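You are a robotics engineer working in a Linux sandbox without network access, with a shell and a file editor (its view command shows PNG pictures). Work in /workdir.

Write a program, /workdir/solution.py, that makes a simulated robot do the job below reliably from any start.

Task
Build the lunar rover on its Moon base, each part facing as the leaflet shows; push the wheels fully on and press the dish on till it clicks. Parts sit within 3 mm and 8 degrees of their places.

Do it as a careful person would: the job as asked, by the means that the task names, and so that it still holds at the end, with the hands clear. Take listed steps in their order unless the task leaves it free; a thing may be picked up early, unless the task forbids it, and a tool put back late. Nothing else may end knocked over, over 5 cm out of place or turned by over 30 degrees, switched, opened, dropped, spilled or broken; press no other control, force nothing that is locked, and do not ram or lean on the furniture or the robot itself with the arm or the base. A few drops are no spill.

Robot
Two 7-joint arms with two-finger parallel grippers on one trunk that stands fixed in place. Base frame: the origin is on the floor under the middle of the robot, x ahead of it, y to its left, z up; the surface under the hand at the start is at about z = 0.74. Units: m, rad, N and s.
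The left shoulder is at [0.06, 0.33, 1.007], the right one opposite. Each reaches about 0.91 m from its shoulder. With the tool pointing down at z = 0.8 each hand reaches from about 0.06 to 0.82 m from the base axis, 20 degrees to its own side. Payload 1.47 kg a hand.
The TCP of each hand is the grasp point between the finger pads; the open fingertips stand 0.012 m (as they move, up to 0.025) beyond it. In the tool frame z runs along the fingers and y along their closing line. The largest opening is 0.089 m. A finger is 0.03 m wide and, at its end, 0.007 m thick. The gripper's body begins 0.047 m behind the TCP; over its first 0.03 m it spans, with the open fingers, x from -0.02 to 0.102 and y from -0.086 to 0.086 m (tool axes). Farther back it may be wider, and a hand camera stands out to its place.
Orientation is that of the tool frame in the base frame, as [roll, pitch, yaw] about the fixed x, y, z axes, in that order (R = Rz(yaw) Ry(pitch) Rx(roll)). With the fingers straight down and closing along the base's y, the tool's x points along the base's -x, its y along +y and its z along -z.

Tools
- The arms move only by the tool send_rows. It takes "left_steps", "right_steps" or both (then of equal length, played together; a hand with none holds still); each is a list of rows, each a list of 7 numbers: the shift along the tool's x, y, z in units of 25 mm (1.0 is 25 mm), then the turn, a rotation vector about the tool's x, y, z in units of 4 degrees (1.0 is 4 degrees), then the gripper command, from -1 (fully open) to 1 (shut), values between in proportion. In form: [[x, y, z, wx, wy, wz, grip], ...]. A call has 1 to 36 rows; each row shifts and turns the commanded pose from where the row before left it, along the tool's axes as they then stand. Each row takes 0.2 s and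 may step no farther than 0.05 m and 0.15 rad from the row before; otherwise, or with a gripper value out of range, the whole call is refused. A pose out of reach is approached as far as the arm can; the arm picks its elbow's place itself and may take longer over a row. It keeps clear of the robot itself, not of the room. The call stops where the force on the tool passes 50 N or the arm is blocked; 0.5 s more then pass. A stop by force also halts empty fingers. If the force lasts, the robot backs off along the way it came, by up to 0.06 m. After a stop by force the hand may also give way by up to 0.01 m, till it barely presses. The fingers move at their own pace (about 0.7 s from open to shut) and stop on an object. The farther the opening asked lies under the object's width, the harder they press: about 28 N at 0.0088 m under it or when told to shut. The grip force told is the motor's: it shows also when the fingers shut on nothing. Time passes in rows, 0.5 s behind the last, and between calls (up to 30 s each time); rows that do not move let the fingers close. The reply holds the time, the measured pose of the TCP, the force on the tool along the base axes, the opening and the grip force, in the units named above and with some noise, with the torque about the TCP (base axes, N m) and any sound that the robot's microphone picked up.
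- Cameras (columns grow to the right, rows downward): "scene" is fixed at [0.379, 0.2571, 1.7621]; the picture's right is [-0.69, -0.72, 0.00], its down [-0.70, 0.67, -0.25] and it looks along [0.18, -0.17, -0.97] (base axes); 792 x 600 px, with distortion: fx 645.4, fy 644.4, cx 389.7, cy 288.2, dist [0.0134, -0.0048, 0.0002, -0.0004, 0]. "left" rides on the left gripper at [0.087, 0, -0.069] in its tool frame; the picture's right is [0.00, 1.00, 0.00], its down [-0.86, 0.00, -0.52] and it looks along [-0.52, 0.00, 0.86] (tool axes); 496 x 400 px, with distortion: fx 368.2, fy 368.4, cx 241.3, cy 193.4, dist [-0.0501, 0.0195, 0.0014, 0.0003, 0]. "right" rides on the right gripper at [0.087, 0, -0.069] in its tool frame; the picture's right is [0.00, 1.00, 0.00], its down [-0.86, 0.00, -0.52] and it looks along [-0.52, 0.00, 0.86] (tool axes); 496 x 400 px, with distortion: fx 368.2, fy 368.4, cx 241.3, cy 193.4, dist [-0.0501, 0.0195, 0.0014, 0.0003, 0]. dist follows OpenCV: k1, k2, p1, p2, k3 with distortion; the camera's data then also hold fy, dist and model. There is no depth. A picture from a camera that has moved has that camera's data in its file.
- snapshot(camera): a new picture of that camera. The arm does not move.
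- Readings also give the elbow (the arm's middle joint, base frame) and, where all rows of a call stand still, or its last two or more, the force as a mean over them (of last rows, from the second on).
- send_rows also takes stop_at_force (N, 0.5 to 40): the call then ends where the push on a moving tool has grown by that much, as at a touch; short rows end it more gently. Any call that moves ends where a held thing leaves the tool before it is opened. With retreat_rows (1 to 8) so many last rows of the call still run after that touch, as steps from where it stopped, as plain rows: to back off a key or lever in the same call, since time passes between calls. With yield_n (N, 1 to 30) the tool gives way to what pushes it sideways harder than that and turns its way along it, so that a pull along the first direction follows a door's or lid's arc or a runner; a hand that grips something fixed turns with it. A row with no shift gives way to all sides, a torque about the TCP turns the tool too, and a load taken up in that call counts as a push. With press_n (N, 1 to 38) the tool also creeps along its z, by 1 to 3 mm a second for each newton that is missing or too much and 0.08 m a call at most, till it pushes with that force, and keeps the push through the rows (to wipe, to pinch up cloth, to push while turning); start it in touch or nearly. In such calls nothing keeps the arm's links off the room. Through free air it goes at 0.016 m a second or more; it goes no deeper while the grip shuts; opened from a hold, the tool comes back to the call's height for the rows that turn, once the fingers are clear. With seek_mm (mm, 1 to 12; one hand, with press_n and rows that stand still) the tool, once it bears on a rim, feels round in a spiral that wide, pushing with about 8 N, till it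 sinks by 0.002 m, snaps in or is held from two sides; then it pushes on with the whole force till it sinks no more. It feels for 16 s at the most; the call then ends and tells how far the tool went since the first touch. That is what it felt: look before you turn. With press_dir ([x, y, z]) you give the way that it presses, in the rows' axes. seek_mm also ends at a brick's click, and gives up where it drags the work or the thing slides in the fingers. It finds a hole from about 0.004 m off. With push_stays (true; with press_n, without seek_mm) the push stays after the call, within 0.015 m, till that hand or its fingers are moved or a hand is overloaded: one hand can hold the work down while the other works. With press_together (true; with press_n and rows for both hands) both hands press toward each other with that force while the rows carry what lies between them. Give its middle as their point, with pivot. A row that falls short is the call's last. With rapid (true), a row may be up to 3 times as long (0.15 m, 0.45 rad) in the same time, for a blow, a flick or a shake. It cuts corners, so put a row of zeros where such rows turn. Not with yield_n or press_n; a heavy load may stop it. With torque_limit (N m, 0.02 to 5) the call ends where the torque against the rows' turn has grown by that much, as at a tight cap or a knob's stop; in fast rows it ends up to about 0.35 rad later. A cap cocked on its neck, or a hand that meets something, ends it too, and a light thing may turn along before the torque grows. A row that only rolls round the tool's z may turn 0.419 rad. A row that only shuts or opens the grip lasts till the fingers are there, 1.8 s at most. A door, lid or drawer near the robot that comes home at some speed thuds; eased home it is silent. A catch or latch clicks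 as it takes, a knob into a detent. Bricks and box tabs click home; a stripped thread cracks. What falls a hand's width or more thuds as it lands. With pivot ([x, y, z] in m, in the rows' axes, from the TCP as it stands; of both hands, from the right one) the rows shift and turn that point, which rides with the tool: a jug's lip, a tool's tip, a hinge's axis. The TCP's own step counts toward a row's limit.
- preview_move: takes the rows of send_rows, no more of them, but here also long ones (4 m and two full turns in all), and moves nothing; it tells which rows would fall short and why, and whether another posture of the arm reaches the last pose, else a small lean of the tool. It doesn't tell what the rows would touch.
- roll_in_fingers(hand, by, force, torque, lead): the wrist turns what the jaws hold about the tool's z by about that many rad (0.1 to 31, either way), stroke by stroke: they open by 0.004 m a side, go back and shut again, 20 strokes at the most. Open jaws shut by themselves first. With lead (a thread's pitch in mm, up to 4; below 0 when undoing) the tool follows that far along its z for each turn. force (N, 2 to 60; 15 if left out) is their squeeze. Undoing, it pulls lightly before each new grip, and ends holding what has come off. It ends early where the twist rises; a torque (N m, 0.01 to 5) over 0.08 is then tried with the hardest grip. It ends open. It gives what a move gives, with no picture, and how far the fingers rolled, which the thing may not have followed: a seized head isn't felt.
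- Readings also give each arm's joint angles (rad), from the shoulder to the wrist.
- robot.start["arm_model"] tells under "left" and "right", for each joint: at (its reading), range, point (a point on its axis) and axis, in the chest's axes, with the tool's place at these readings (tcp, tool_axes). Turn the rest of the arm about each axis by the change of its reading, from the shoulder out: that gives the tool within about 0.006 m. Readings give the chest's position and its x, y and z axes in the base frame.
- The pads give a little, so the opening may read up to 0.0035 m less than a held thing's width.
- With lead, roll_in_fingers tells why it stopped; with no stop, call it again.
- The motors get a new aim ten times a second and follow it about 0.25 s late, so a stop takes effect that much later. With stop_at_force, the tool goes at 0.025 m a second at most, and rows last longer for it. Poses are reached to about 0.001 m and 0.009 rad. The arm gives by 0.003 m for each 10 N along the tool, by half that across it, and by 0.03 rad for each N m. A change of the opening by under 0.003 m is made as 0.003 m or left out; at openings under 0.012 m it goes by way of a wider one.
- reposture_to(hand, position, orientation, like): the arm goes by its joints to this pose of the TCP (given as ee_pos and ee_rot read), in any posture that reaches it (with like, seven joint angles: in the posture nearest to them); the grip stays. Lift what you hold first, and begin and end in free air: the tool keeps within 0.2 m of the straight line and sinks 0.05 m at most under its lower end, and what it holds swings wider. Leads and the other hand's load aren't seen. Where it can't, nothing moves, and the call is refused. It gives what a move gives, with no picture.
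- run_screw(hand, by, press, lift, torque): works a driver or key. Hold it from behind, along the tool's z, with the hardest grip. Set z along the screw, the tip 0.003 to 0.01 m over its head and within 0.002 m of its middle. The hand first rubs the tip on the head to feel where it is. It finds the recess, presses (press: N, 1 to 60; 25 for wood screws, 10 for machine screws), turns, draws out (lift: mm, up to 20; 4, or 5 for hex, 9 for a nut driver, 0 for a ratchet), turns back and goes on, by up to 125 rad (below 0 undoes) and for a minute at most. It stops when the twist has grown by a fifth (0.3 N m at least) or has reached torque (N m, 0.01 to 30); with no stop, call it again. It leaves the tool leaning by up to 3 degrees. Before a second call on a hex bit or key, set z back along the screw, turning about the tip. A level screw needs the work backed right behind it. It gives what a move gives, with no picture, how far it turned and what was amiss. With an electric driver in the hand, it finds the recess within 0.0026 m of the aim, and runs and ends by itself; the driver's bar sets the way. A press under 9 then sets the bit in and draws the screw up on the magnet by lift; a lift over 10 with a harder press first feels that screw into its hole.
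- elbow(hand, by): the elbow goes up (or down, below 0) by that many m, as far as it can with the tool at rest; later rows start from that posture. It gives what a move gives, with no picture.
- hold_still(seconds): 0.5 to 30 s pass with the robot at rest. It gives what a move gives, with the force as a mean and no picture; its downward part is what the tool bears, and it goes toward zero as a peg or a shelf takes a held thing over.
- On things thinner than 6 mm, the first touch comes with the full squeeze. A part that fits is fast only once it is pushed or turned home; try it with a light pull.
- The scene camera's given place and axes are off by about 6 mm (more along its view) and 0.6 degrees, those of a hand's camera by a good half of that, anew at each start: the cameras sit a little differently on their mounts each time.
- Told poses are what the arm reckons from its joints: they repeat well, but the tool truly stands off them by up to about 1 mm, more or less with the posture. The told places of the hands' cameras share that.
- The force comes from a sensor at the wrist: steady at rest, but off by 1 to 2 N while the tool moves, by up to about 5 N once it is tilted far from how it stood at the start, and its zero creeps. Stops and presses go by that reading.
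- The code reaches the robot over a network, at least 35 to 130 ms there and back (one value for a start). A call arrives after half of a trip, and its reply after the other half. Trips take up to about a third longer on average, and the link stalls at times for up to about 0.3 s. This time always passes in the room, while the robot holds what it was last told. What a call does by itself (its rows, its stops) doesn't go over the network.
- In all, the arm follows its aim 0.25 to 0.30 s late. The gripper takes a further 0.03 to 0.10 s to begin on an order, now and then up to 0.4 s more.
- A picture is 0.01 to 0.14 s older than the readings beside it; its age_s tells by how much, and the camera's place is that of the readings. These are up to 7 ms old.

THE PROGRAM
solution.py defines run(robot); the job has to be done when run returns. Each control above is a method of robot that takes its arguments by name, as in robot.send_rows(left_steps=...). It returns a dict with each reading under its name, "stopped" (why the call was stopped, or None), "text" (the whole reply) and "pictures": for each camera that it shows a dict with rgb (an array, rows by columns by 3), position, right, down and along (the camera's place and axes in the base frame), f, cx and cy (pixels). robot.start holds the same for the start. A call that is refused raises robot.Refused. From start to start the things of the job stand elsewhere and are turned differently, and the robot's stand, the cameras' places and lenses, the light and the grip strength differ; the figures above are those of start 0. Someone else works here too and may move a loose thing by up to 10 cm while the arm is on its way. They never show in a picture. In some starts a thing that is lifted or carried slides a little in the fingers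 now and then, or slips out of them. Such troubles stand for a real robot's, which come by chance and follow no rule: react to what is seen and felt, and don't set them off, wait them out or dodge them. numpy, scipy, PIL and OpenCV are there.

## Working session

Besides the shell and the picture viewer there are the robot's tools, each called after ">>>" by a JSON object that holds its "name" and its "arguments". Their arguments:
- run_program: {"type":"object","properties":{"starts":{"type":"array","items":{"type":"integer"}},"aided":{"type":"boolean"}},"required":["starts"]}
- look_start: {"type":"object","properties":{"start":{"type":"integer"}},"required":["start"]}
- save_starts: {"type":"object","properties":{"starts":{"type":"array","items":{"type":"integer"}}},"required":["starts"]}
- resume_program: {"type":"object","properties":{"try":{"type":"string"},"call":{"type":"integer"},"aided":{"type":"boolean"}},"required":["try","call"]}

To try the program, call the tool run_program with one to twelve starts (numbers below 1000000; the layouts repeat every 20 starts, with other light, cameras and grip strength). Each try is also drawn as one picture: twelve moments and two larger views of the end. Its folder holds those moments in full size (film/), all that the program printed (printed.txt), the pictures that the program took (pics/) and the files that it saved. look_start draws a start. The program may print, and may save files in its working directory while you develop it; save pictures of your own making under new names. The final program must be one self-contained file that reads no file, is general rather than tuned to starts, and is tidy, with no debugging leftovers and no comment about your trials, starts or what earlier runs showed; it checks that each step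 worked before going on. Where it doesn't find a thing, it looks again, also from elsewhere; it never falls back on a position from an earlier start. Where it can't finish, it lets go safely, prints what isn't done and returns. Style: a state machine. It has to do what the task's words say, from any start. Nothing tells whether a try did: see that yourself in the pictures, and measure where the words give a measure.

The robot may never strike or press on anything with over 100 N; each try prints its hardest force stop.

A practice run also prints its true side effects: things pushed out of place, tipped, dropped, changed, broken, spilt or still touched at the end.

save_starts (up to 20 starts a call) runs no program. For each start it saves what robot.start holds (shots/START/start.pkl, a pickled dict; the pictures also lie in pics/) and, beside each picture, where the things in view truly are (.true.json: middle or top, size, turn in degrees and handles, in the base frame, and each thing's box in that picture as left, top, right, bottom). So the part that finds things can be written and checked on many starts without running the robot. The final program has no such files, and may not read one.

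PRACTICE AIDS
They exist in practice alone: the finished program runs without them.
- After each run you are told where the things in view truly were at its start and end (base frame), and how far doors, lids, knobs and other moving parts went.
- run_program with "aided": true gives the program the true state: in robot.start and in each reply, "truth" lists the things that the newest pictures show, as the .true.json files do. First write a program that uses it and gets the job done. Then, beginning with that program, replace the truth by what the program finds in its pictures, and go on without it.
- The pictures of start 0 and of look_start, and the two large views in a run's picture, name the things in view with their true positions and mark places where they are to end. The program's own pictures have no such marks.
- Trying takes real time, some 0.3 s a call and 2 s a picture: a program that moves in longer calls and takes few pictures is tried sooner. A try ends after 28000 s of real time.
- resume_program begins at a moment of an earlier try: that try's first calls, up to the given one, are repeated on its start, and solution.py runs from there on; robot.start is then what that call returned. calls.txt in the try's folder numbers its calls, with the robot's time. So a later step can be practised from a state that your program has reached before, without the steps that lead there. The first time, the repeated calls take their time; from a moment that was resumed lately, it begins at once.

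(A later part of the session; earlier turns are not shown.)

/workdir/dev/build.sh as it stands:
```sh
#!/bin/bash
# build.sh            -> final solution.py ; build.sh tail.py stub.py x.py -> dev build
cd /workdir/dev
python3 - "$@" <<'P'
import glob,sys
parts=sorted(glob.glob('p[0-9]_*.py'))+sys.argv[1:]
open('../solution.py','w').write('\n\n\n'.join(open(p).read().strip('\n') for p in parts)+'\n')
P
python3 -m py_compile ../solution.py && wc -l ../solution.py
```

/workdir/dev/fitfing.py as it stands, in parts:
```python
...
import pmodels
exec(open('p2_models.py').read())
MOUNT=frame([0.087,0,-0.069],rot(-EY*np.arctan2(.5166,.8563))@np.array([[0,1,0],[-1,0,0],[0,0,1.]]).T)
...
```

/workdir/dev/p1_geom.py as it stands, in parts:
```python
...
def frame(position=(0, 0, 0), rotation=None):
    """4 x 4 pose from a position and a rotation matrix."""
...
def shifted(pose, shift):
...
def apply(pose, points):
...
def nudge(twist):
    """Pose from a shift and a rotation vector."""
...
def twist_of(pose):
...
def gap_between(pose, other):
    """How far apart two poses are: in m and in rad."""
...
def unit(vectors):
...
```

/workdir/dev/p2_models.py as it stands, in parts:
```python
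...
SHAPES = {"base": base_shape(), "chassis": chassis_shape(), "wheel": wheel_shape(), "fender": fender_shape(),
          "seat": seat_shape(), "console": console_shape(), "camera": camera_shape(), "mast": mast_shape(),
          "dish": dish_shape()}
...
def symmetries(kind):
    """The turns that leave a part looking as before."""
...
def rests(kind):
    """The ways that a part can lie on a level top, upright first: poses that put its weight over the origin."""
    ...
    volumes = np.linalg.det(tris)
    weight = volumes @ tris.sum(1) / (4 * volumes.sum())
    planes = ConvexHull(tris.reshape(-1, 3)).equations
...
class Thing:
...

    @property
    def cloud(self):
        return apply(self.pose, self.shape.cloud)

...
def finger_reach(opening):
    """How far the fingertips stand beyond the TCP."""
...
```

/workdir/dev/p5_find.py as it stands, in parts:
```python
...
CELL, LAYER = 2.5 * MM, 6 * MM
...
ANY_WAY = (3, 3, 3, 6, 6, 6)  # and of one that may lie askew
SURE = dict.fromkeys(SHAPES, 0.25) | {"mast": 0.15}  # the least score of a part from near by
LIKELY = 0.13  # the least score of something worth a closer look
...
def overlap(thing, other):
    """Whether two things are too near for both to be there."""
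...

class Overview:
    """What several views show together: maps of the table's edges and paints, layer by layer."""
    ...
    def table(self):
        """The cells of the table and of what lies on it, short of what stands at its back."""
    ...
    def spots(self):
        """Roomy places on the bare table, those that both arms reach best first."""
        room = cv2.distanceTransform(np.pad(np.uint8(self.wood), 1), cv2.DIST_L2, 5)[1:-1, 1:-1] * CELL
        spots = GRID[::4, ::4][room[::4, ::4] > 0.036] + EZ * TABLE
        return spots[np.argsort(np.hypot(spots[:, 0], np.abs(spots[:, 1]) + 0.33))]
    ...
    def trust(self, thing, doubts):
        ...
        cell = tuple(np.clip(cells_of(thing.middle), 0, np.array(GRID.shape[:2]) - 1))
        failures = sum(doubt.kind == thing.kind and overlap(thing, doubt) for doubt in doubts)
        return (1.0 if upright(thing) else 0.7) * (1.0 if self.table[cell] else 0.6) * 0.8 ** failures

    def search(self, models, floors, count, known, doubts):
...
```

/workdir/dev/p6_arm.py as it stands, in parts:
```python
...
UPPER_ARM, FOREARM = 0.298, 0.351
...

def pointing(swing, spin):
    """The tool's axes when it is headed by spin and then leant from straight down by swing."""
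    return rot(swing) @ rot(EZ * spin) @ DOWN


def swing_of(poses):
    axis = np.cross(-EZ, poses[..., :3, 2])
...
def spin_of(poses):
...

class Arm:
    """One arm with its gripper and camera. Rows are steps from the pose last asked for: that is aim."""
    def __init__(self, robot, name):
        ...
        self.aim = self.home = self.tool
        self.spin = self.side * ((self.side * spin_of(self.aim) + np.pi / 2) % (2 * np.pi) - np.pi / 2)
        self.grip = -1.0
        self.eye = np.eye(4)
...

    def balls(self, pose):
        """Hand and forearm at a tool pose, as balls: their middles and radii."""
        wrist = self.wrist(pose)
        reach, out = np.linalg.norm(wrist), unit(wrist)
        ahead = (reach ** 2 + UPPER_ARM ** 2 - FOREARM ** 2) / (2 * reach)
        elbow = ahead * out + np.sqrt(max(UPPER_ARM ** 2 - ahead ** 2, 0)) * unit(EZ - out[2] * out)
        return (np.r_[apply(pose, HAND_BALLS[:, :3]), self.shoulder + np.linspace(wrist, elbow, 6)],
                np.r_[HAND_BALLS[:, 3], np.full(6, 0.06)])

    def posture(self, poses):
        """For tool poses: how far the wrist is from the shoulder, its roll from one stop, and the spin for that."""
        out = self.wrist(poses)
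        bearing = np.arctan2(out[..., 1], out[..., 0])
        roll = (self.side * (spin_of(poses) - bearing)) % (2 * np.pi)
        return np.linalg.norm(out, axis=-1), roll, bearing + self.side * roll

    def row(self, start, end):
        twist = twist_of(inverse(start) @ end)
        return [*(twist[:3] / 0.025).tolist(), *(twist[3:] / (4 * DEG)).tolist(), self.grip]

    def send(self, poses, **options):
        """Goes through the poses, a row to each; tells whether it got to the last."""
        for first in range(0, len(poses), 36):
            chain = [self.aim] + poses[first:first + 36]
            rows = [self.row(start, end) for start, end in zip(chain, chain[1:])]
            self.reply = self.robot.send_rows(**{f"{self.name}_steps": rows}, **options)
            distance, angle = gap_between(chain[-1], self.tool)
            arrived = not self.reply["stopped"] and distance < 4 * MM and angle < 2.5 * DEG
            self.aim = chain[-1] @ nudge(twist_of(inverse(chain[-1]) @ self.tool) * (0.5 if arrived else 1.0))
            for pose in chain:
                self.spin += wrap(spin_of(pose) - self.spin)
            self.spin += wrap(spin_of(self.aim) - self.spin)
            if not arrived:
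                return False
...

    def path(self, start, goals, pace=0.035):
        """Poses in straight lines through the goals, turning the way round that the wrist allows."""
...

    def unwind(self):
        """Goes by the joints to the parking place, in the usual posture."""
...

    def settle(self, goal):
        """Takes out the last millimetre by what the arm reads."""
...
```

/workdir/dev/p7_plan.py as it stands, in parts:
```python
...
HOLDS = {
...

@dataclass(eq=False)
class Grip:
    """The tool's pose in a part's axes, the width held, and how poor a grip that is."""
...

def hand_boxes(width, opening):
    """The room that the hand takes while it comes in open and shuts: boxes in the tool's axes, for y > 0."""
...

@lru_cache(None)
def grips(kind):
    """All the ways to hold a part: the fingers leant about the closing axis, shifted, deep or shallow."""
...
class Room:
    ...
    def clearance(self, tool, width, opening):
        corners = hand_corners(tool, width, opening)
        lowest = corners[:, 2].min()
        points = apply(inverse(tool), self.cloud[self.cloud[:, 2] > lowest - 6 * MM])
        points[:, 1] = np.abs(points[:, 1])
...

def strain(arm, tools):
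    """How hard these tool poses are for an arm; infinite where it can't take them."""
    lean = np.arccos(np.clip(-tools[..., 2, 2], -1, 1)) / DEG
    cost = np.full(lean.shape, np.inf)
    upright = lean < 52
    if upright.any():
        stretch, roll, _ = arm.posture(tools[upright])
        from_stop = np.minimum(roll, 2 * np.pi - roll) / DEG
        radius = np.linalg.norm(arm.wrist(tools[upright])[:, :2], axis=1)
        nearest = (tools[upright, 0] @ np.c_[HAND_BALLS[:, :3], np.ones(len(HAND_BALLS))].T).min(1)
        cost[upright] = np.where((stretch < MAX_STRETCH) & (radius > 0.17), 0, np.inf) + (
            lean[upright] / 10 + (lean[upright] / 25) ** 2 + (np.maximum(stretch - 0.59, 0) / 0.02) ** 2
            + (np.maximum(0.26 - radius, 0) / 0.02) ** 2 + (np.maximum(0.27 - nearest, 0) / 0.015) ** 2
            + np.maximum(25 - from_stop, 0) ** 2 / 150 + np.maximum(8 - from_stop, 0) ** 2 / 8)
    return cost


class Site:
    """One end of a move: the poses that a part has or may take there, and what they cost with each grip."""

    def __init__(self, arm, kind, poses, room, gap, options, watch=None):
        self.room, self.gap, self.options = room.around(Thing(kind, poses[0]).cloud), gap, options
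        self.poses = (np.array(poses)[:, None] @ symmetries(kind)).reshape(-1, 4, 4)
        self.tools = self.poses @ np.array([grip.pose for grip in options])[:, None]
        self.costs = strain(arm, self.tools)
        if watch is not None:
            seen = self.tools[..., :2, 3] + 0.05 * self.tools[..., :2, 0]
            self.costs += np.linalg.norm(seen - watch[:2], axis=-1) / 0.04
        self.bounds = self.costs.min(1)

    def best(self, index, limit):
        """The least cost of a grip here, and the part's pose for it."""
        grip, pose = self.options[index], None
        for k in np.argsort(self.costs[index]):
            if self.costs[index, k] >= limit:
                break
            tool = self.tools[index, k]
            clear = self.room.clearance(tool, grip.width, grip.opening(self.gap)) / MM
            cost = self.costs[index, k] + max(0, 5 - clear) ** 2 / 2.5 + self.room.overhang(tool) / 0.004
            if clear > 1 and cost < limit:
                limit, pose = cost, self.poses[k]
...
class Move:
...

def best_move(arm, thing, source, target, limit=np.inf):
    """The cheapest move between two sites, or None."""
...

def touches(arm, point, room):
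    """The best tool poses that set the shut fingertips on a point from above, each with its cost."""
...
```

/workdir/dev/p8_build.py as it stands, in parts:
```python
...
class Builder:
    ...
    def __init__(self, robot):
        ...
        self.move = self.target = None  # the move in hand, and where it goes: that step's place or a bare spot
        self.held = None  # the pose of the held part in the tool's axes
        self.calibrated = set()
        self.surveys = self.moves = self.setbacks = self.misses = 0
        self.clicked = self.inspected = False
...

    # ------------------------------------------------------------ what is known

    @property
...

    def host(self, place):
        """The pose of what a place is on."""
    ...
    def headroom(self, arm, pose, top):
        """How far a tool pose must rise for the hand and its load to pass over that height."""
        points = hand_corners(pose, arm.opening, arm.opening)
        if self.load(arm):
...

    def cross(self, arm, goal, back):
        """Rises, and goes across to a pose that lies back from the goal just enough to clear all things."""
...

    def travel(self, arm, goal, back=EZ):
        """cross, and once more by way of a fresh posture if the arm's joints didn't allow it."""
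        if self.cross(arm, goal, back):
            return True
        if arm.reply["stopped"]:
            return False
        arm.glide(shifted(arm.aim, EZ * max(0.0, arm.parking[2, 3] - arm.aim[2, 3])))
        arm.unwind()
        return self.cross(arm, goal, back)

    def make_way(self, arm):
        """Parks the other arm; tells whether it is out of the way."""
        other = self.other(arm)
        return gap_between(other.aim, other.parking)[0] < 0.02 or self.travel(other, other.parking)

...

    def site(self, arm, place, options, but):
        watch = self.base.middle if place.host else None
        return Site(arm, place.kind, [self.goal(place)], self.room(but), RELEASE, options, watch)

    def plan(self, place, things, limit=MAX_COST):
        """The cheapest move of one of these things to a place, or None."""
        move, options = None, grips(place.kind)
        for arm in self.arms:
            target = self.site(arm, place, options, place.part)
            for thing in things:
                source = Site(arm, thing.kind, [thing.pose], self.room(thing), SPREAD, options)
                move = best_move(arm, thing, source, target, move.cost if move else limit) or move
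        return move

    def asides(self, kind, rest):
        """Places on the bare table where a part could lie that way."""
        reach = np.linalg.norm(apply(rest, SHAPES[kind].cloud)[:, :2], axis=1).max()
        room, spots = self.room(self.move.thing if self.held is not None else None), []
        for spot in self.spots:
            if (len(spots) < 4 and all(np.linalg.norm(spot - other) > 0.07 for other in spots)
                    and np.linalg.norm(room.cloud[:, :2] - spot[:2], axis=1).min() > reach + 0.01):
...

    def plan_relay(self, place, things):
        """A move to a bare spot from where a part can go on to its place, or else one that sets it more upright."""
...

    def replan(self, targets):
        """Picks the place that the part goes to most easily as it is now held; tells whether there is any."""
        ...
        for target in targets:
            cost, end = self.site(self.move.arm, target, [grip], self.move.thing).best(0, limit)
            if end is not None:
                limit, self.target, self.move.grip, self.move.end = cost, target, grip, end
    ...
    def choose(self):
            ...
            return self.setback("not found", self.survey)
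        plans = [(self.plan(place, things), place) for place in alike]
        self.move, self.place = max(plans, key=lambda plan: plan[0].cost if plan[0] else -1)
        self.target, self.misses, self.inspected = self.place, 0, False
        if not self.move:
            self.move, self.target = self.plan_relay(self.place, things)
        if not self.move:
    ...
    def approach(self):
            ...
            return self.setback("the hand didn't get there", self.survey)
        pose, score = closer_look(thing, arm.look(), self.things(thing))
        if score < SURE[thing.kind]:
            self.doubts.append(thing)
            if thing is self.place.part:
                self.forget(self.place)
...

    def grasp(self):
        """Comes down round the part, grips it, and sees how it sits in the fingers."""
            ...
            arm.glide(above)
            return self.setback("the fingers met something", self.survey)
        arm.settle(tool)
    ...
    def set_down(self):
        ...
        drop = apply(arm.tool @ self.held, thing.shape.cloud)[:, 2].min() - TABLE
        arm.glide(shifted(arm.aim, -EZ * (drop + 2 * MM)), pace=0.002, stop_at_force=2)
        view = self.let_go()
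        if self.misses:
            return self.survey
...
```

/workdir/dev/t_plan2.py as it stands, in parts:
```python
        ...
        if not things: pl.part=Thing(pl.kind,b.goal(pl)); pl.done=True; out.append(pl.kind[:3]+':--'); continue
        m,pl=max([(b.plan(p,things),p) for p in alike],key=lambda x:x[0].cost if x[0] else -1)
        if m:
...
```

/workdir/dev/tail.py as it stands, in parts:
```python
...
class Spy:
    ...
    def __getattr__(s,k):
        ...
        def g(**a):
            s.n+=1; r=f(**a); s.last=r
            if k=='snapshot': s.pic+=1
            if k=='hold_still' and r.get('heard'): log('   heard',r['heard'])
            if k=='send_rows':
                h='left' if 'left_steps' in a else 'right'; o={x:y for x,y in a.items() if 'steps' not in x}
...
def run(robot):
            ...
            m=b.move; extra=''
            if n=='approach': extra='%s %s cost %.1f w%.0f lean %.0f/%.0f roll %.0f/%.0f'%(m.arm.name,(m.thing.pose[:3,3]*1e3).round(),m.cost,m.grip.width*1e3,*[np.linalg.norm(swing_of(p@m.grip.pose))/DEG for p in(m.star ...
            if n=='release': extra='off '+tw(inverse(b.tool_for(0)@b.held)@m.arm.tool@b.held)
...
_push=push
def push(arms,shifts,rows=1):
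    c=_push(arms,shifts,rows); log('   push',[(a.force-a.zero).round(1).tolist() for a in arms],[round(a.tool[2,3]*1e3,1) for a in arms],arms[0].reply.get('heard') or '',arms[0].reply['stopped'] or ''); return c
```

```bash
cd /workdir/dev; python3 - <<'P'
def sub(f,a,b,n=1):
    s=open(f).read(); assert s.count(a)>=1,(f,a); open(f,'w').write(s.replace(a,b))
def between(f,a,b,new):
    s=open(f).read(); i=s.index(a); j=s.index(b,i); open(f,'w').write(s[:i]+new+s[j:])
f='p6_arm.py'
sub(f,"""        self.spin = self.side * ((self.side * spin_of(self.aim) + np.pi / 2) % (2 * np.pi) - np.pi / 2)
""","""        self.parking = frame((0.42, 0.43 * self.side, 1.04), pointing((0, 0, 0), np.pi))
""")
between(f,"    def balls(self, pose):","    def row(self",'''    def balls(self, pose):
        """Hand and forearm at a tool pose, as balls: their middles and radii."""
        wrist = self.wrist(pose)
        out, angle = unit(wrist), corner(UPPER_ARM, np.linalg.norm(wrist), FOREARM)
        elbow = UPPER_ARM * (np.cos(angle) * out + np.sin(angle) * unit(EZ - out[2] * out))
        return (np.r_[apply(pose, HAND_BALLS[:, :3]), self.shoulder + np.linspace(wrist, elbow, 6)],
                np.r_[HAND_BALLS[:, 3], np.full(6, 0.06)])

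    def posture(self, poses):
        """For tool poses: how far the wrist is from the shoulder, its roll from one stop, and the spin for that."""
        out = self.wrist(poses)
        bearing = np.arctan2(out[..., 1], out[..., 0])
        roll = (self.side * (spin_of(poses) - bearing)) % (2 * np.pi)
        return np.linalg.norm(out, axis=-1), roll, bearing + self.side * roll

    def joints(self, pose, spin):
        """Roughly the joint angles that give a tool pose with the elbow up."""
        wrist = self.wrist(pose)
        reach, bearing = np.linalg.norm(wrist), np.arctan2(wrist[1], wrist[0])
        shoulder = np.arccos(wrist[2] / reach) - corner(UPPER_ARM, reach, FOREARM) - 10.2 * DEG
        elbow = 202.9 * DEG - corner(UPPER_ARM, FOREARM, reach)
        lean = np.arcsin(pose[:2, 2] @ unit(wrist[:2]))
        return np.array([-self.side * bearing, shoulder, 0, elbow, 0, np.pi - shoulder - elbow - lean,
                         self.side * (spin - bearing) - np.pi])

    @property
    def spin(self):
        """The tool's heading, with the whole turns that the wrist has made."""
        _, roll, spin = self.posture(self.aim)
        turns = round((self.read("joint angles")[6] + np.pi - roll) / (2 * np.pi))
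        return spin + self.side * 2 * np.pi * turns

''')
between(f,"    def send(self, poses","    def path(self",'''    def arrive(self, reply, goal):
        """Takes in the reply to a move; tells whether the tool got to its goal."""
        self.reply = reply
        distance, angle = gap_between(goal, self.tool)
        arrived = not reply["stopped"] and distance < 4 * MM and angle < 2.5 * DEG
        self.aim = goal @ nudge(twist_of(inverse(goal) @ self.tool) * (0.5 if arrived else 1.0))
        return arrived

    def send(self, poses, **options):
        """Goes through the poses, a row to each; tells whether it got to the last."""
        for first in range(0, len(poses), 36):
            chain = [self.aim] + poses[first:first + 36]
            rows = [self.row(start, end) for start, end in zip(chain, chain[1:])]
            if not self.arrive(self.robot.send_rows(**{f"{self.name}_steps": rows}, **options), chain[-1]):
                return False
        return True

''')
between(f,"    def unwind(self):","    def settle(self",'''    def swing(self, goal):
        """Goes through free air in short stages by the joints, so that the elbow stays up."""
        poses = self.path(self.aim, [goal], pace=0.01)
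        spins = np.unwrap([self.spin, *spin_of(np.array(poses))])[1:]
        stages = int(gap_between(self.aim, goal)[0] / 0.13) + 1
        for k in np.arange(1, stages + 1) * len(poses) // stages - 1:
            angles = Rotation.from_matrix(poses[k][:3, :3]).as_euler("xyz")
            try:
                reply = self.robot.reposture_to(hand=self.name, position=poses[k][:3, 3].tolist(),
                                                orientation=angles.tolist(),
                                                like=self.joints(poses[k], spins[k]).tolist())
            except self.robot.Refused:
                return self.glide(goal)
            if not self.arrive(reply, poses[k]) and reply["stopped"]:
                return False
        return self.send([goal])

''')
between(f,"\n    @property\n    def parking","\n\ndef push","")
sub(f,"def swing_of(poses):","def lean_of(poses):")
s=open(f).read().replace("swing_of","lean_of").replace("def pointing(swing, spin)","def pointing(lean, spin)").replace("straight down by swing.","straight down by lean.").replace("return rot(swing) @","return rot(lean) @")
s=s.replace("class Arm:",'''def corner(side, other, opposite):
    """The angle between two sides of a triangle."""
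    return np.arccos(np.clip((side ** 2 + other ** 2 - opposite ** 2) / (2 * side * other), -1, 1))


class Arm:''')
open(f,'w').write(s)
for g in ('tail.py','t_plan.py','t_press.py'): s=open(g).read(); open(g,'w').write(s.replace('swing_of','lean_of'))

f='p7_plan.py'
between(f,"def hand_boxes(","@lru_cache(None)\ndef grips",'''@lru_cache(64)
def hand_boxes(width, opening):
    """The room that the hand takes while it comes in open and shuts: boxes in the tool's axes, for y > 0."""
    tip, inner, outer = finger_reach(width) + MM, width / 2, opening / 2
    return np.array([[(-0.016, inner, -0.050), (0.016, outer + 0.008, tip)],
                     [(-0.009, inner, -0.050), (0.009, outer + 0.016, tip - 0.012)],
                     [(-0.020, inner, -0.050), (0.020, outer + 0.038, tip - 0.045)],
                     [(-0.048, 0, -0.300), (0.045, 0.075, -0.042)],
                     [(0.045, 0, -0.100), (0.106, 0.025, -0.046)]])


@lru_cache(64)
def hand_corners(width, opening):
    boxes = hand_boxes(width, opening)
    corners = np.concatenate([boxes[:, ends, (0, 1, 2)] for ends in product((0, 1), repeat=3)])
    return np.r_[corners, corners * (1, -1, 1)]


''')
sub(f,"""        corners = hand_corners(tool, width, opening)
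        lowest = corners[:, 2].min()
""","""        lowest = apply(tool, hand_corners(width, opening))[:, 2].min()
""")
between(f,"def strain(","@dataclass(eq=False)\nclass Move",'''def strain(arm, tools):
    """How hard these tool poses are for an arm; infinite where it can't take them."""
    def beyond(values, scale):
        return (np.maximum(values, 0) / scale) ** 2

    lean = np.arccos(np.clip(-tools[..., 2, 2], -1, 1)) / DEG
    cost = np.full(lean.shape, np.inf)
    upright = lean < 52
    if upright.any():
        tools, lean = tools[upright], lean[upright]
        stretch, roll, _ = arm.posture(tools)
        from_stop = np.minimum(roll, 2 * np.pi - roll) / DEG
        radius = np.linalg.norm(arm.wrist(tools)[:, :2], axis=1)
        x, y = np.moveaxis(tools[:, :2, :3] @ HAND_BALLS[:, :3].T + tools[:, :2, 3:], 1, 0)
        possible = (stretch < MAX_STRETCH) & (radius > 0.17) & ((y * arm.side).min(1) > -0.24) & (y.min(1) > -0.51)
        cost[upright] = np.where(possible, 0, np.inf) + (
            lean / 10 + beyond(lean, 25) + beyond(stretch - 0.59, 0.02) + beyond(0.26 - radius, 0.02)
            + beyond(0.27 - x.min(1), 0.015) + beyond(25 - from_stop, 12) + beyond(8 - from_stop, 3))
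    return cost


class Site:
    """One end of a move: the poses that a part has or may take there, and what they cost with each grip."""

    def __init__(self, arm, kind, pose, room, gap, options, watch=None):
        self.room, self.gap, self.options = room.around(Thing(kind, pose).cloud), gap, options
        self.poses = pose @ symmetries(kind)
        self.tools = self.poses @ np.array([grip.pose for grip in options])[:, None]
        corners = np.array([hand_corners(grip.width, grip.opening(gap)).T for grip in options])
        lowest = (self.tools[..., 2, :3] @ corners).min(-1) + self.tools[..., 2, 3]
        self.costs = np.full(lowest.shape, np.inf)
        self.costs[lowest > self.room.floor + MM] = strain(arm, self.tools[lowest > self.room.floor + MM])
        if watch is not None:
            seen = self.tools[..., :2, 3] + 0.05 * self.tools[..., :2, 0]
            self.costs += np.linalg.norm(seen - watch[:2], axis=-1) / 0.04
        self.bounds, self.chosen = self.costs.min(1), {}

    def best(self, index):
        """The least cost of a grip here, and the part's pose for it."""
        if index not in self.chosen:
            grip, least, pose = self.options[index], MAX_COST, None
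            for k in np.argsort(self.costs[index]):
                if self.costs[index, k] >= least:
                    break
                tool = self.tools[index, k]
                clear = self.room.clearance(tool, grip.width, grip.opening(self.gap)) / MM
                cost = self.costs[index, k] + max(0, 5 - clear) ** 2 / 2.5 + self.room.overhang(tool) / 0.004
                if clear > 1 and cost < least:
                    least, pose = cost, self.poses[k]
            self.bounds[index], self.chosen[index] = np.inf if pose is None else least, pose
        return self.bounds[index], self.chosen[index]


''')
between(f,"def best_move(","def touches(",'''def best_move(arm, thing, source, target, limit):
    """The cheapest move between two sites that costs less than the limit, or None."""
    own = np.array([grip.cost for grip in source.options])
    bounds, move = own + source.bounds + target.bounds, None
    for index in np.argsort(bounds):
        if bounds[index] >= limit:
            break
        picking, start = source.best(index)
        if own[index] + picking + target.bounds[index] < limit:
            placing, end = target.best(index)
            if own[index] + picking + placing < limit:
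                limit = own[index] + picking + placing
                move = Move(arm, thing, source.options[index], start, end, limit)
    return move


''')
f='p2_models.py'
sub(f,"weight = volumes @ tris.sum(1) / (4 * volumes.sum())","weight = 1.15 * volumes @ tris.sum(1) / (4 * volumes.sum())  # the socket at the origin is hollow")
f='p5_find.py'
sub(f,'SURE = dict.fromkeys(SHAPES, 0.25) | {"mast": 0.15}','SURE = dict.fromkeys(SHAPES, 0.35) | {"seat": 0.28, "mast": 0.17}')
sub(f,"""        room = cv2.distanceTransform(np.pad(np.uint8(self.wood), 1), cv2.DIST_L2, 5)[1:-1, 1:-1] * CELL
""","""        bare = self.wood & self.table & (np.cumsum(self.table, 0) * CELL > 0.045)  # its front face looks like its top
        room = cv2.distanceTransform(np.pad(np.uint8(bare), 1), cv2.DIST_L2, 5)[1:-1, 1:-1] * CELL
""")
P
sed -n '/def touches/,$p' p7_plan.py | head -5; python3 - <<'P'
from lib import *
for k in HOLDS: print(k,[round(np.arccos(r[2,2])/DEG) for r in rests(k)])
P
```

```text
def touches(arm, point, room):
    """The best tool poses that set the shut fingertips on a point from above, each with its cost."""
    room, found = room.around(point[None]), []
    for spin, axis, lean in product(range(0, 360, 20), (EX, EY), range(-40, 41, 10)):
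        axes = rot(EZ * spin * DEG) @ DOWN @ rot(axis * lean * DEG)
chassis [0]
wheel [0, 90]
fender [23, 36, 36, 90, 90, 90, 90, 180]
seat [0, 74, 89, 90, 90, 134]
console [0, 90, 90, 90, 90, 180]
camera [0, 64, 70, 70, 78, 93, 93, 180]
mast [0, 92, 180]
dish [0, 45, 151, 180]
```

```bash
cd /workdir/dev; cat > ed.py <<'P'
def sub(f,a,b):
    s=open(f).read(); assert s.count(a)>=1,(f,a); open(f,'w').write(s.replace(a,b))
def between(f,a,b,new):
    s=open(f).read(); i=s.index(a); j=s.index(b,i) if b else len(s); open(f,'w').write(s[:i]+new+s[j:])
P
python3 - <<'P'
from ed import *
f='p8_build.py'
sub(f,"points = hand_corners(pose, arm.opening, arm.opening)","points = apply(pose, hand_corners(arm.opening, arm.opening))")
between(f,"    def cross(self","    def make_way",'''    def travel(self, arm, goal, back=EZ):
        """Rises, and goes across to a pose that lies back from the goal just enough to clear all things."""
        if self.extent is None:
            return arm.swing(goal)
        room, start = self.room(self.load(arm)), arm.aim
        top = room.top_along(start[:3, 3], goal[:3, 3], 0.13)
        start = shifted(start, EZ * self.headroom(arm, start, top))
        end = shifted(goal, back / back[2] * self.headroom(arm, goal, top))
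        overhangs = [room.overhang(pose) for pose in arm.path(arm.aim, [start, end])]
        lift = EZ * min(2 * (max(overhangs) - max(overhangs[0], overhangs[-1])), 0.06)
        arm.glide(shifted(start, lift))
        return not arm.reply["stopped"] and arm.swing(shifted(end, lift)) and (not lift.any() or arm.glide(end))

''')
between(f,"    def site(self","    def asides",'''    def site(self, arm, place, options, but):
        watch = self.base.middle if place.host else None
        return Site(arm, place.kind, self.goal(place), self.room(but), RELEASE, options, watch)

    def sources(self, things):
        return [(arm, thing, Site(arm, thing.kind, thing.pose, self.room(thing), SPREAD, grips(thing.kind)))
                for arm in self.arms for thing in things]

    def targets(self, place):
        return {arm: self.site(arm, place, grips(place.kind), place.part) for arm in self.arms}

    def blocker(self, place):
        """The nearest of the later steps, if no hand can get at this place any more; else None."""
        later = [other for other in self.places[self.places.index(place):] if other.done and other.kind != place.kind]
        if later and not any(site.usable() for site in self.targets(place).values()):
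            return min(later, key=lambda other: np.linalg.norm(other.part.middle - self.goal(place)[:3, 3]))
        return None

''')
sub(f,"len(spots) < 4 and all(np.linalg.norm(spot - other) > 0.07 for other in spots)","len(spots) < 6 and all(np.linalg.norm(spot - other) > 0.08 for other in spots)")
between(f,"    def plan_relay","    def replan",'''    def plan_relay(self, place, sources):
        """A move to a bare spot from where a part can go on to its place, or else to lie there more upright."""
        best, limit, targets = (None, None), np.inf, self.targets(place)
        for rest in rests(place.kind):
            for aside in self.asides(place.kind, rest):
                move = best_move(sources, self.targets(aside), limit)
                if move:
                    onward = best_move(self.sources([Thing(place.kind, aside.pose)]), targets)
                    cost = move.cost + (onward.cost if onward else 200 - 100 * rest[2, 2])
                    if cost < limit:
                        best, limit = (move, aside), cost
            if limit < 2 * MAX_COST:
                break
        return best

''')
sub(f,"""self.move.thing).best(0, limit)
            if end is not None:""","""self.move.thing).best(0)
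            if cost < limit:""")
between(f,"        plans = [(self.plan(place","        if not self.move:\n            self.doubts",'''        sources = self.sources(things)
        plans = [(best_move(sources, self.targets(place)), place) for place in alike]
        self.move, self.place = max(plans, key=lambda plan: plan[0].cost if plan[0] else -1)
        self.target, self.misses, self.inspected = self.place, 0, False
        if not self.move:
            blocker = self.blocker(self.place)
            if blocker:
                self.place, sources = blocker, self.sources([blocker.part])
            self.move, self.target = self.plan_relay(self.place, sources)
''')
between(f,"        pose, score = closer_look(thing, arm.look()","    def grasp",'''        view, grip = arm.look(), self.move.grip
        if self.places[0].done and gap_between(thing.pose, self.base.pose)[0] < 0.16:
            self.measure_rover(view, [thing])
        pose, score = closer_look(thing, view, self.things(thing))
        if score < SURE[thing.kind] * credit(thing, self.doubts):
            return self.give_up(thing, "not where it was")
        shift, turn = gap_between(thing.pose, pose)
        self.move.start, thing.pose = pose @ inverse(thing.pose) @ self.move.start, pose
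        room = self.room(thing).around(thing.cloud)
        clear = room.clearance(self.move.start @ grip.pose, grip.width, grip.opening(SPREAD))
        return self.grasp if shift < 0.008 and turn < 10 * DEG and clear > MM / 2 else self.choose

''')
sub(f,"""            return self.setback("the fingers met something", self.survey)""","""            return self.give_up(thing, "the fingers met something")""")
sub(f,"""            self.doubts.append(thing)
            return self.setback("the grip failed", self.survey if thing in self.loose else self.inspect)""","""            return self.give_up(thing, "the grip failed")""")
sub(f,"""    # ------------------------------------------------------------ what is known
""",'''    def give_up(self, thing, reason):
        """A part wasn't as thought: it is looked for anew, and the rover checked if it lay by that."""
        self.doubts.append(thing)
        if thing in self.loose:
            self.loose.remove(thing)
        return self.setback(reason, self.inspect if self.by_rover(thing) else self.survey)

    # ------------------------------------------------------------ what is known
''')
sub(f,"if self.places[0].done and gap_between(thing.pose, self.base.pose)[0] < 0.16:","if self.by_rover(thing):")
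sub(f,"""    def host(self, place):""","""    def by_rover(self, thing):
        return self.places[0].done and gap_between(thing.pose, self.base.pose)[0] < 0.16

    def host(self, place):""")
sub(f,"""            self.held = None
            return self.survey
""","""            self.held = None
            return self.inspect if self.built else self.survey
""")
sub(f,"""        arm.glide(shifted(arm.aim, -EZ * (drop + 2 * MM)), pace=0.002, stop_at_force=2)
        view = self.let_go()
""","""        if not arm.touch(shifted(arm.aim, -EZ * drop)) and self.setbacks <= MAX_SETBACKS:
            here = arm.tool @ self.held
            self.doubts.append(Thing("spot", here, thing.shape))
            return self.setback("no table felt under it", self.put_aside)
        view = self.let_go()
""")
sub(f,"""        room, spots = self.room(self.move.thing if self.held is not None else None), []
""","""        things = self.things(self.move.thing if self.held is not None else None)
        room, spots = Room(things + [doubt for doubt in self.doubts if doubt.kind == "spot"], self.extent), []
""")
f='p7_plan.py'
between(f,"def best_move(","def touches(",'''def best_move(sources, targets, limit=MAX_COST):
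    """The cheapest move from one of the sources (arm, part and site) to that arm's target site, or None."""
    move, limit = None, min(limit, MAX_COST)
    for arm, thing, source in sources:
        own, target = np.array([grip.cost for grip in source.options]), targets[arm]
        bounds = own + source.bounds + target.bounds
        for index in np.argsort(bounds):
            if bounds[index] >= limit:
                break
            picking, start = source.best(index)
            if own[index] + picking + target.bounds[index] < limit:
                placing, end = target.best(index)
                if own[index] + picking + placing < limit:
                    limit = own[index] + picking + placing
                    move = Move(arm, thing, source.options[index], start, end, limit)
    return move


''')
sub(f,"""        return self.bounds[index], self.chosen[index]
""","""        return self.bounds[index], self.chosen[index]

    def usable(self):
        return any(self.best(index)[0] < MAX_COST / 2 for index in np.argsort(self.bounds))
""")
f='p5_find.py'
sub(f,"""        failures = sum(doubt.kind == thing.kind and overlap(thing, doubt) for doubt in doubts)
        return (1.0 if upright(thing) else 0.7) * (1.0 if self.table[cell] else 0.6) * 0.8 ** failures
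""","""        return (1.0 if upright(thing) else 0.7) * (1.0 if self.table[cell] else 0.6) * credit(thing, doubts)
""")
sub(f,"class Overview:",'''def credit(thing, doubts):
    """Less than 1 by the number of times that such a part couldn't be taken from there."""
    return 0.8 ** sum(doubt.kind == thing.kind and overlap(thing, doubt) for doubt in doubts)


class Overview:''')
f='tail.py'
sub(f,"            if k=='send_rows':","""            if k=='reposture_to':
                h=a['hand']; j=np.array(r[h+'_joint angles']); extra={x:y for x,y in r.items() if not x.startswith(('left','right','chest')) and x not in('text','clock','pictures','truth') and not x.startswith('stop')}
                if VERBOSE or r['stopped'] or extra or abs(j[2])>.5: log('   #%d t%.1f'%(s.n,r['clock']),'repost',h[0],r[h+'_ee_pos'],'err',((np.array(r[h+'_ee_pos'])-a['position'])*1e3).round(1),j.round(2),'like',np.round(a['like'],2),r['stopped'] or '',extra or '')
            if k=='send_rows':""")
sub(f,"s.n+=1; r=f(**a); s.last=r","""s.n+=1
            try: r=f(**a)
            except s.Refused as e: log('   #%d REFUSED'%s.n,k,str(e)[:200]); raise
            s.last=r""")
sub('t_plan2.py',"b.plan(p,things)","best_move(b.sources(things),b.targets(p))")
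P
cat > x6.py <<'P'
VERBOSE=True
STOP=lambda b,n: n=='choose' and sum(p.done for p in b.places)>=3
P
export OMP_NUM_THREADS=1 OPENBLAS_NUM_THREADS=1; (python3 t_plan2.py 0 3 5 7 > /tmp/a.txt 2>&1 &) ; python3 t_plan2.py 9 11 17 19; sleep 3; cat /tmp/a.txt;  ./build.sh tail.py x6.py
```

```text
9 [637.  10.] -152 cha:l1 watch:2 whe:l7 whe:l7 whe:r3 whe:r3 fen:l20 fen:r7 fen:r6 fen:NONE sea:l4 sea:l2 con:l1 cam:l3 mas:r7 dis:r9 | press 0 r | insp [True, True] 13s
11 [393.  96.] -114 cha:l1 watch:2 whe:l4 whe:l3 whe:l3 whe:l5 fen:r6 fen:l6 fen:r6 fen:r6 sea:l1 sea:l1 con:l4 cam:l6 mas:r3 dis:r4 | press 2 r | insp [True, True] 13s
17 [635.   9.] -64 cha:l1 watch:2 whe:r5 whe:r6 whe:r3 whe:r3 fen:r14 fen:r13 fen:r7 fen:r6 sea:l3 sea:l1 con:l1 cam:l3 mas:r3 dis:r4 | press 3 l | insp [True, True] 11s
19 [413.  61.] -110 cha:l1 watch:2 whe:l3 whe:l3 whe:l5 whe:r5 fen:l6 fen:r6 fen:r6 fen:r6 sea:l1 sea:-- con:-- cam:l4 mas:r3 dis:r4 | press 0 r | insp [True, True] 12s
0 [555. 104.] -176 cha:l1 watch:2 whe:l4 whe:l3 whe:r4 whe:r3 fen:l6 fen:r6 fen:r6 fen:r6 sea:l1 sea:l1 con:l1 cam:l4 mas:r18 dis:r12 | press 0 r | insp [True, True] 13s
3 [481. 180.] -96 cha:l1 watch:2 whe:l3 whe:l3 whe:l3 whe:l3 fen:l8 fen:r6 fen:l6 fen:l6 sea:l1 sea:l1 con:l4 cam:l3 mas:r5 dis:l4 | press 1 r | insp [True, True] 11s
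5 [670. 124.] 79 cha:l3 watch:2 whe:l5 whe:l6 whe:l7 whe:r3 fen:l14 fen:r7 fen:NONE fen:NONE sea:l1 sea:l1 con:l1 cam:NONE mas:NONE dis:r21 | press 7 l | insp [True, True] 11s
7 [630.  64.] 62 cha:l7 watch:2 whe:l5 whe:l5 whe:r4 whe:r3 fen:l10 fen:r8 fen:r6 fen:NONE sea:l1 sea:l1 con:l1 cam:l16 mas:r10 dis:r11 | press 3 l | insp [True, True] 12s
2094 ../solution.py
```

>>> {"name": "run_program", "arguments": {"starts": [219], "aided": true}}

```text
start 219: the program ran to its end; ended at 236 s after 169 calls; force stops 0; side effects: none; picture: runs/018_start219/film.png
truly, at the start (base frame, m): moon base middle [0.413, 0.061, 0.756], turned -110.0 degrees; rover chassis middle [0.418, 0.36, 0.77], turned -83.0 degrees; rover wheel middle [0.345, -0.14, 0.77], turned -114.0 degrees; orange fender middle [0.435, -0.143, 0.758], turned -90.0 degrees; rover wheel middle [0.345, -0.19, 0.77], turned -114.0 degrees; orange fender middle [0.435, -0.216, 0.758], turned -90.0 degrees; rover wheel middle [0.345, -0.24, 0.77], turned -114.0 degrees; orange fender middle [0.53, -0.143, 0.758], turned -90.0 degrees; rover wheel middle [0.345, -0.29, 0.77], turned -114.0 degrees; orange fender middle [0.53, -0.216, 0.758], turned -90.0 degrees; blue rover seat middle [0.418, 0.248, 0.767], turned -83.0 degrees; blue rover seat middle [0.483, 0.255, 0.767], turned -83.0 degrees; black console middle [0.358, 0.243, 0.764], turned -83.0 degrees; gold camera middle [0.547, 0.263, 0.763], turned -83.0 degrees; antenna mast middle [0.54, -0.293, 0.777], turned -90.0 degrees; gold dish antenna middle [0.461, -0.311, 0.761], turned 88.0 degrees
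truly, at the end (base frame, m): moon base middle [0.413, 0.061, 0.756], turned -110.0 degrees; rover chassis middle [0.406, 0.063, 0.782], turned -110.0 degrees; rover wheel middle [0.367, 0.135, 0.786], turned -114.0 degrees; orange fender middle [0.435, -0.143, 0.758], turned -90.0 degrees; rover wheel middle [0.495, 0.09, 0.786], turned -114.0 degrees; orange fender middle [0.435, -0.216, 0.758], turned -90.0 degrees; rover wheel middle [0.345, -0.24, 0.77], turned -169.0 degrees; orange fender middle [0.53, -0.143, 0.758], turned -90.0 degrees; rover wheel middle [0.345, -0.29, 0.77], turned -169.0 degrees; orange fender middle [0.53, -0.216, 0.758], turned -90.0 degrees; blue rover seat middle [0.418, 0.248, 0.767], turned -83.0 degrees; blue rover seat middle [0.483, 0.255, 0.767], turned -83.0 degrees; black console middle [0.358, 0.244, 0.764], turned -83.0 degrees; gold camera middle [0.547, 0.263, 0.763], turned -83.0 degrees; antenna mast middle [0.54, -0.293, 0.777], turned -90.0 degrees; gold dish antenna middle [0.461, -0.311, 0.761], turned 88.0 degrees
real 265 s, calls 169, pics 25
```

```bash
cd /workdir/runs; grep -n "repost\|REFUSED\|SHORT\|SETBACK" 018_start219/dev.txt | sed 's/  */ /g' | cut -c1-190 | awk 'NR<=6 || (NR>=17 && NR<=62)'
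```

```text
2: #1 t2.3 repost r [0.4, -0.3468, 1.0606] err [-0.1 0. -0.3] [-0.03 -0.47 -0.02 2.22 -0.01 1.39 -1.61] like [-0.05 -0.47 0. 2.22 0. 1.39 -1.62] 
3: #2 t4.6 repost r [0.4204, -0.4297, 1.0395] err [ 0.4 0.3 -0.5] [-0.28 -0.36 0.01 2.19 0. 1.31 -0.27] like [-0.27 -0.36 0. 2.19 0. 1.31 -0.27] 
5: #4 t6.8 repost l [0.4509, 0.1193, 1.0588] err [-0.2 0.1 0.6] [ 0.31 0.26 0.11 1.43 0.13 1.87 -2.77] like [ 0.38 0.26 0. 1.44 0. 1.87 -2.83] 
7: #8 t9.8 repost l [0.5678, 0.1282, 1.0446] err [0. 0.2 0.1] [ 0.3 0.35 0.07 1.35 0.04 1.56 -2.65] like [ 0.35 0.34 0. 1.36 0. 1.55 -2.66] 
9: #12 t12.7 repost l [0.5787, 0.2478, 1.0465] err [-0.6 0.4 0.4] [ 0.14 0.27 -0.01 1.45 0.08 1.54 -2.67] like [ 0.12 0.27 0. 1.45 0. 1.54 -2.67] 
10: #13 t13.7 repost l [0.5896, 0.3576, 1.0471] err [-0.3 0.8 -0.4] [-0.1 0.31 0.01 1.39 0.06 1.58 -2.67] like [-0.09 0.31 0. 1.39 0. 1.58 -2.68] 
27: #40 t41.5 repost r [0.4502, -0.3144, 1.0578] err [-0.2 -0.2 -0.4] [-0.04 0.06 -0.02 1.7 0.15 1.81 -2.81] like [-0.08 0.07 0. 1.69 0. 1.82 -2.84] 
33: #45 t64.9 repost r [0.42, -0.4305, 1.04] err [ 0. -0.5 0. ] [-0.28 -0.36 0.01 2.19 0. 1.31 -0.27] like [-0.27 -0.36 0. 2.19 0. 1.31 -0.27] 
36: #48 t67.9 repost l [0.4194, 0.3939, 0.9291] err [ 0.2 -0.2 -0.4] [-0.17 -0.3 -0. 2.47 0. 0.98 -0.11] like [-0.18 -0.31 0. 2.47 0. 0.98 -0.11] 
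37: #49 t69.1 repost l [0.4179, 0.361, 0.828] err [-0.5 0.1 -0.2] [-0.14 -0.12 0.05 2.62 0.01 0.64 0.03] like [-0.09 -0.12 0. 2.62 0. 0.64 0.03] 
47: #59 t81.4 repost l [0.4156, 0.2612, 0.8384] err [ 0.2 -0.3 -0.6] [ 0.19 -0.14 0. 2.6 -0.01 0.68 0.17] like [ 0.19 -0.14 0. 2.6 0. 0.68 0.16] 
48: #60 t82.5 repost l [0.4104, 0.1614, 0.8392] err [-0.6 -0.8 0.3] [ 0.31 -0.05 0.14 2.51 0. 0.69 0.26] like [ 0.45 -0.05 0. 2.51 0. 0.69 0.26] 
49: #61 t83.7 repost l [0.4067, 0.0631, 0.8387] err [ 0.1 0.3 -0.2] [0.65 0.09 0. 2.34 0. 0.72 0.31] like [0.66 0.09 0. 2.33 0. 0.72 0.31] 
52: #64 t86.7 repost r [0.4535, -0.3364, 1.0286] err [0.1 0.5 0.2] [-0.04 -0.25 0.01 2.11 0.03 1.32 0.11] like [-0.04 -0.25 0. 2.11 0. 1.32 0.11] 
53: #65 t88.7 repost r [0.4898, -0.2355, 1.0157] err [-0.4 -1. 0.1] [ 0.04 -0.06 0.13 1.96 0.1 1.33 0.47] like [ 0.16 -0.06 0. 1.95 0. 1.33 0.49] 
54: #66 t89.8 repost r [0.5228, -0.1416, 1.0044] err [-0.9 -0.2 0.4] [0.13 0.17 0.21 1.72 0.12 1.36 0.79] like [0.3 0.17 0. 1.72 0. 1.36 0.79] 
55: #67 t91.0 repost r [0.5574, -0.0488, 0.9923] err [ 0.2 -0.5 -0.1] [0.34 0.44 0.12 1.38 0.17 1.44 1.06] like [0.41 0.44 0. 1.39 0. 1.44 1.05] 
88: #97 t128.7 repost r [0.5231, -0.1403, 1.004] err [-0.3 0.9 0.1] [0.24 0.17 0.09 1.72 0.14 1.36 0.77] like [0.3 0.16 0. 1.73 0. 1.36 0.78] 
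89: #98 t130.0 repost r [0.4858, -0.2431, 1.0172] err [-0.9 0.6 0.5] [ 0.14 -0.08 0.01 1.97 0.09 1.33 0.44] like [ 0.14 -0.08 0. 1.97 0. 1.33 0.45] 
90: #99 t131.3 repost r [0.4533, -0.3368, 1.0284] err [-0. 0. 0.] [-0.02 -0.25 -0.01 2.12 0.03 1.32 0.12] like [-0.04 -0.25 0. 2.11 0. 1.32 0.11] 
91: #100 t132.7 repost r [0.4196, -0.4295, 1.0396] err [-0.4 0.5 -0.4] [-0.26 -0.36 -0.01 2.19 -0. 1.31 -0.26] like [-0.27 -0.36 0. 2.19 0. 1.31 -0.27] 
94: #103 t136.9 repost l [0.3876, -0.0215, 0.8402] err [0.2 0.5 0.1] [ 0.78 0.22 0.04 2.16 -0.01 0.77 1.1 ] like [0.82 0.21 0. 2.17 0. 0.77 1.09] 
95: #104 t138.6 repost l [0.3643, -0.1161, 0.8397] err [-0.1 -0.1 -0.2] [ 0.97 0.39 0. 1.92 -0. 0.84 1.93] like [0.97 0.38 0. 1.92 0. 0.84 1.93] 
96: #105 t140.2 repost l [0.3432, -0.2007, 0.8401] err [-0.4 -0. 0.4] [ 1.1 0.57 -0.02 1.63 0.01 0.94 2.65] like [1.08 0.57 0. 1.63 0. 0.94 2.65] 
106: #115 t154.0 repost l [0.3991, -0.093, 0.8623] err [-0.3 0.1 -0.1] [ 0.87 0.35 0.03 1.89 -0.01 0.89 1.31] like [0.9 0.36 0. 1.89 0. 0.9 1.3 ] 
107: #116 t156.3 repost l [0.4533, 0.0142, 0.8625] err [0.3 0.3 0.1] [ 0.69 0.24 -0.01 2.06 -0. 0.84 -0.08] like [ 0.68 0.24 0. 2.06 0. 0.84 -0.08] 
108: #117 t158.7 repost l [0.5068, 0.1208, 0.8623] err [ 0.2 -0. -0.1] [ 0.4 0.21 0.04 2.1 -0.01 0.83 -1.47] like [ 0.44 0.21 0. 2.1 0. 0.83 -1.48] 
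133: #136 t190.1 repost l [0.4486, 0.0233, 0.8451] err [-0.1 -0.6 0.2] [ 0.61 0.24 0.06 2.11 -0.02 0.79 -1.12] like [ 0.67 0.24 0. 2.12 0. 0.78 -1.14] 
134: #137 t191.2 repost l [0.3932, -0.0574, 0.8446] err [-0.1 -1. -0.1] [ 0.82 0.29 0.04 2.04 -0.02 0.81 -0.81] like [ 0.86 0.29 0. 2.05 0. 0.8 -0.82] 
135: #138 t192.3 repost l [0.3434, -0.1295, 0.8445] err [-0.1 -0.8 -0. ] [ 1.01 0.38 0. 1.92 0. 0.85 -0.56] like [ 1.02 0.37 0. 1.92 0. 0.85 -0.55] 
146: #149 t206.5 repost l [0.3571, -0.031, 0.871] err [ 0.1 -0.7 0.2] [ 0.88 0.12 0. 2.2 -0. 0.83 -0.8 ] like [ 0.88 0.11 0. 2.2 0. 0.83 -0.8 ] 
147: #150 t207.6 repost l [0.3691, 0.0686, 0.8706] err [ 0.4 0. -0.1] [ 0.77 -0.08 -0.06 2.43 -0.01 0.79 -1.09] like [ 0.71 -0.08 0. 2.43 0. 0.79 -1.1 ] 
148: #151 t208.8 repost l [0.3804, 0.1666, 0.8704] err [ 0. -0.8 -0.1] [ 0.48 -0.22 -0. 2.58 -0.01 0.78 -1.45] like [ 0.47 -0.23 0. 2.58 0. 0.78 -1.45] 
```

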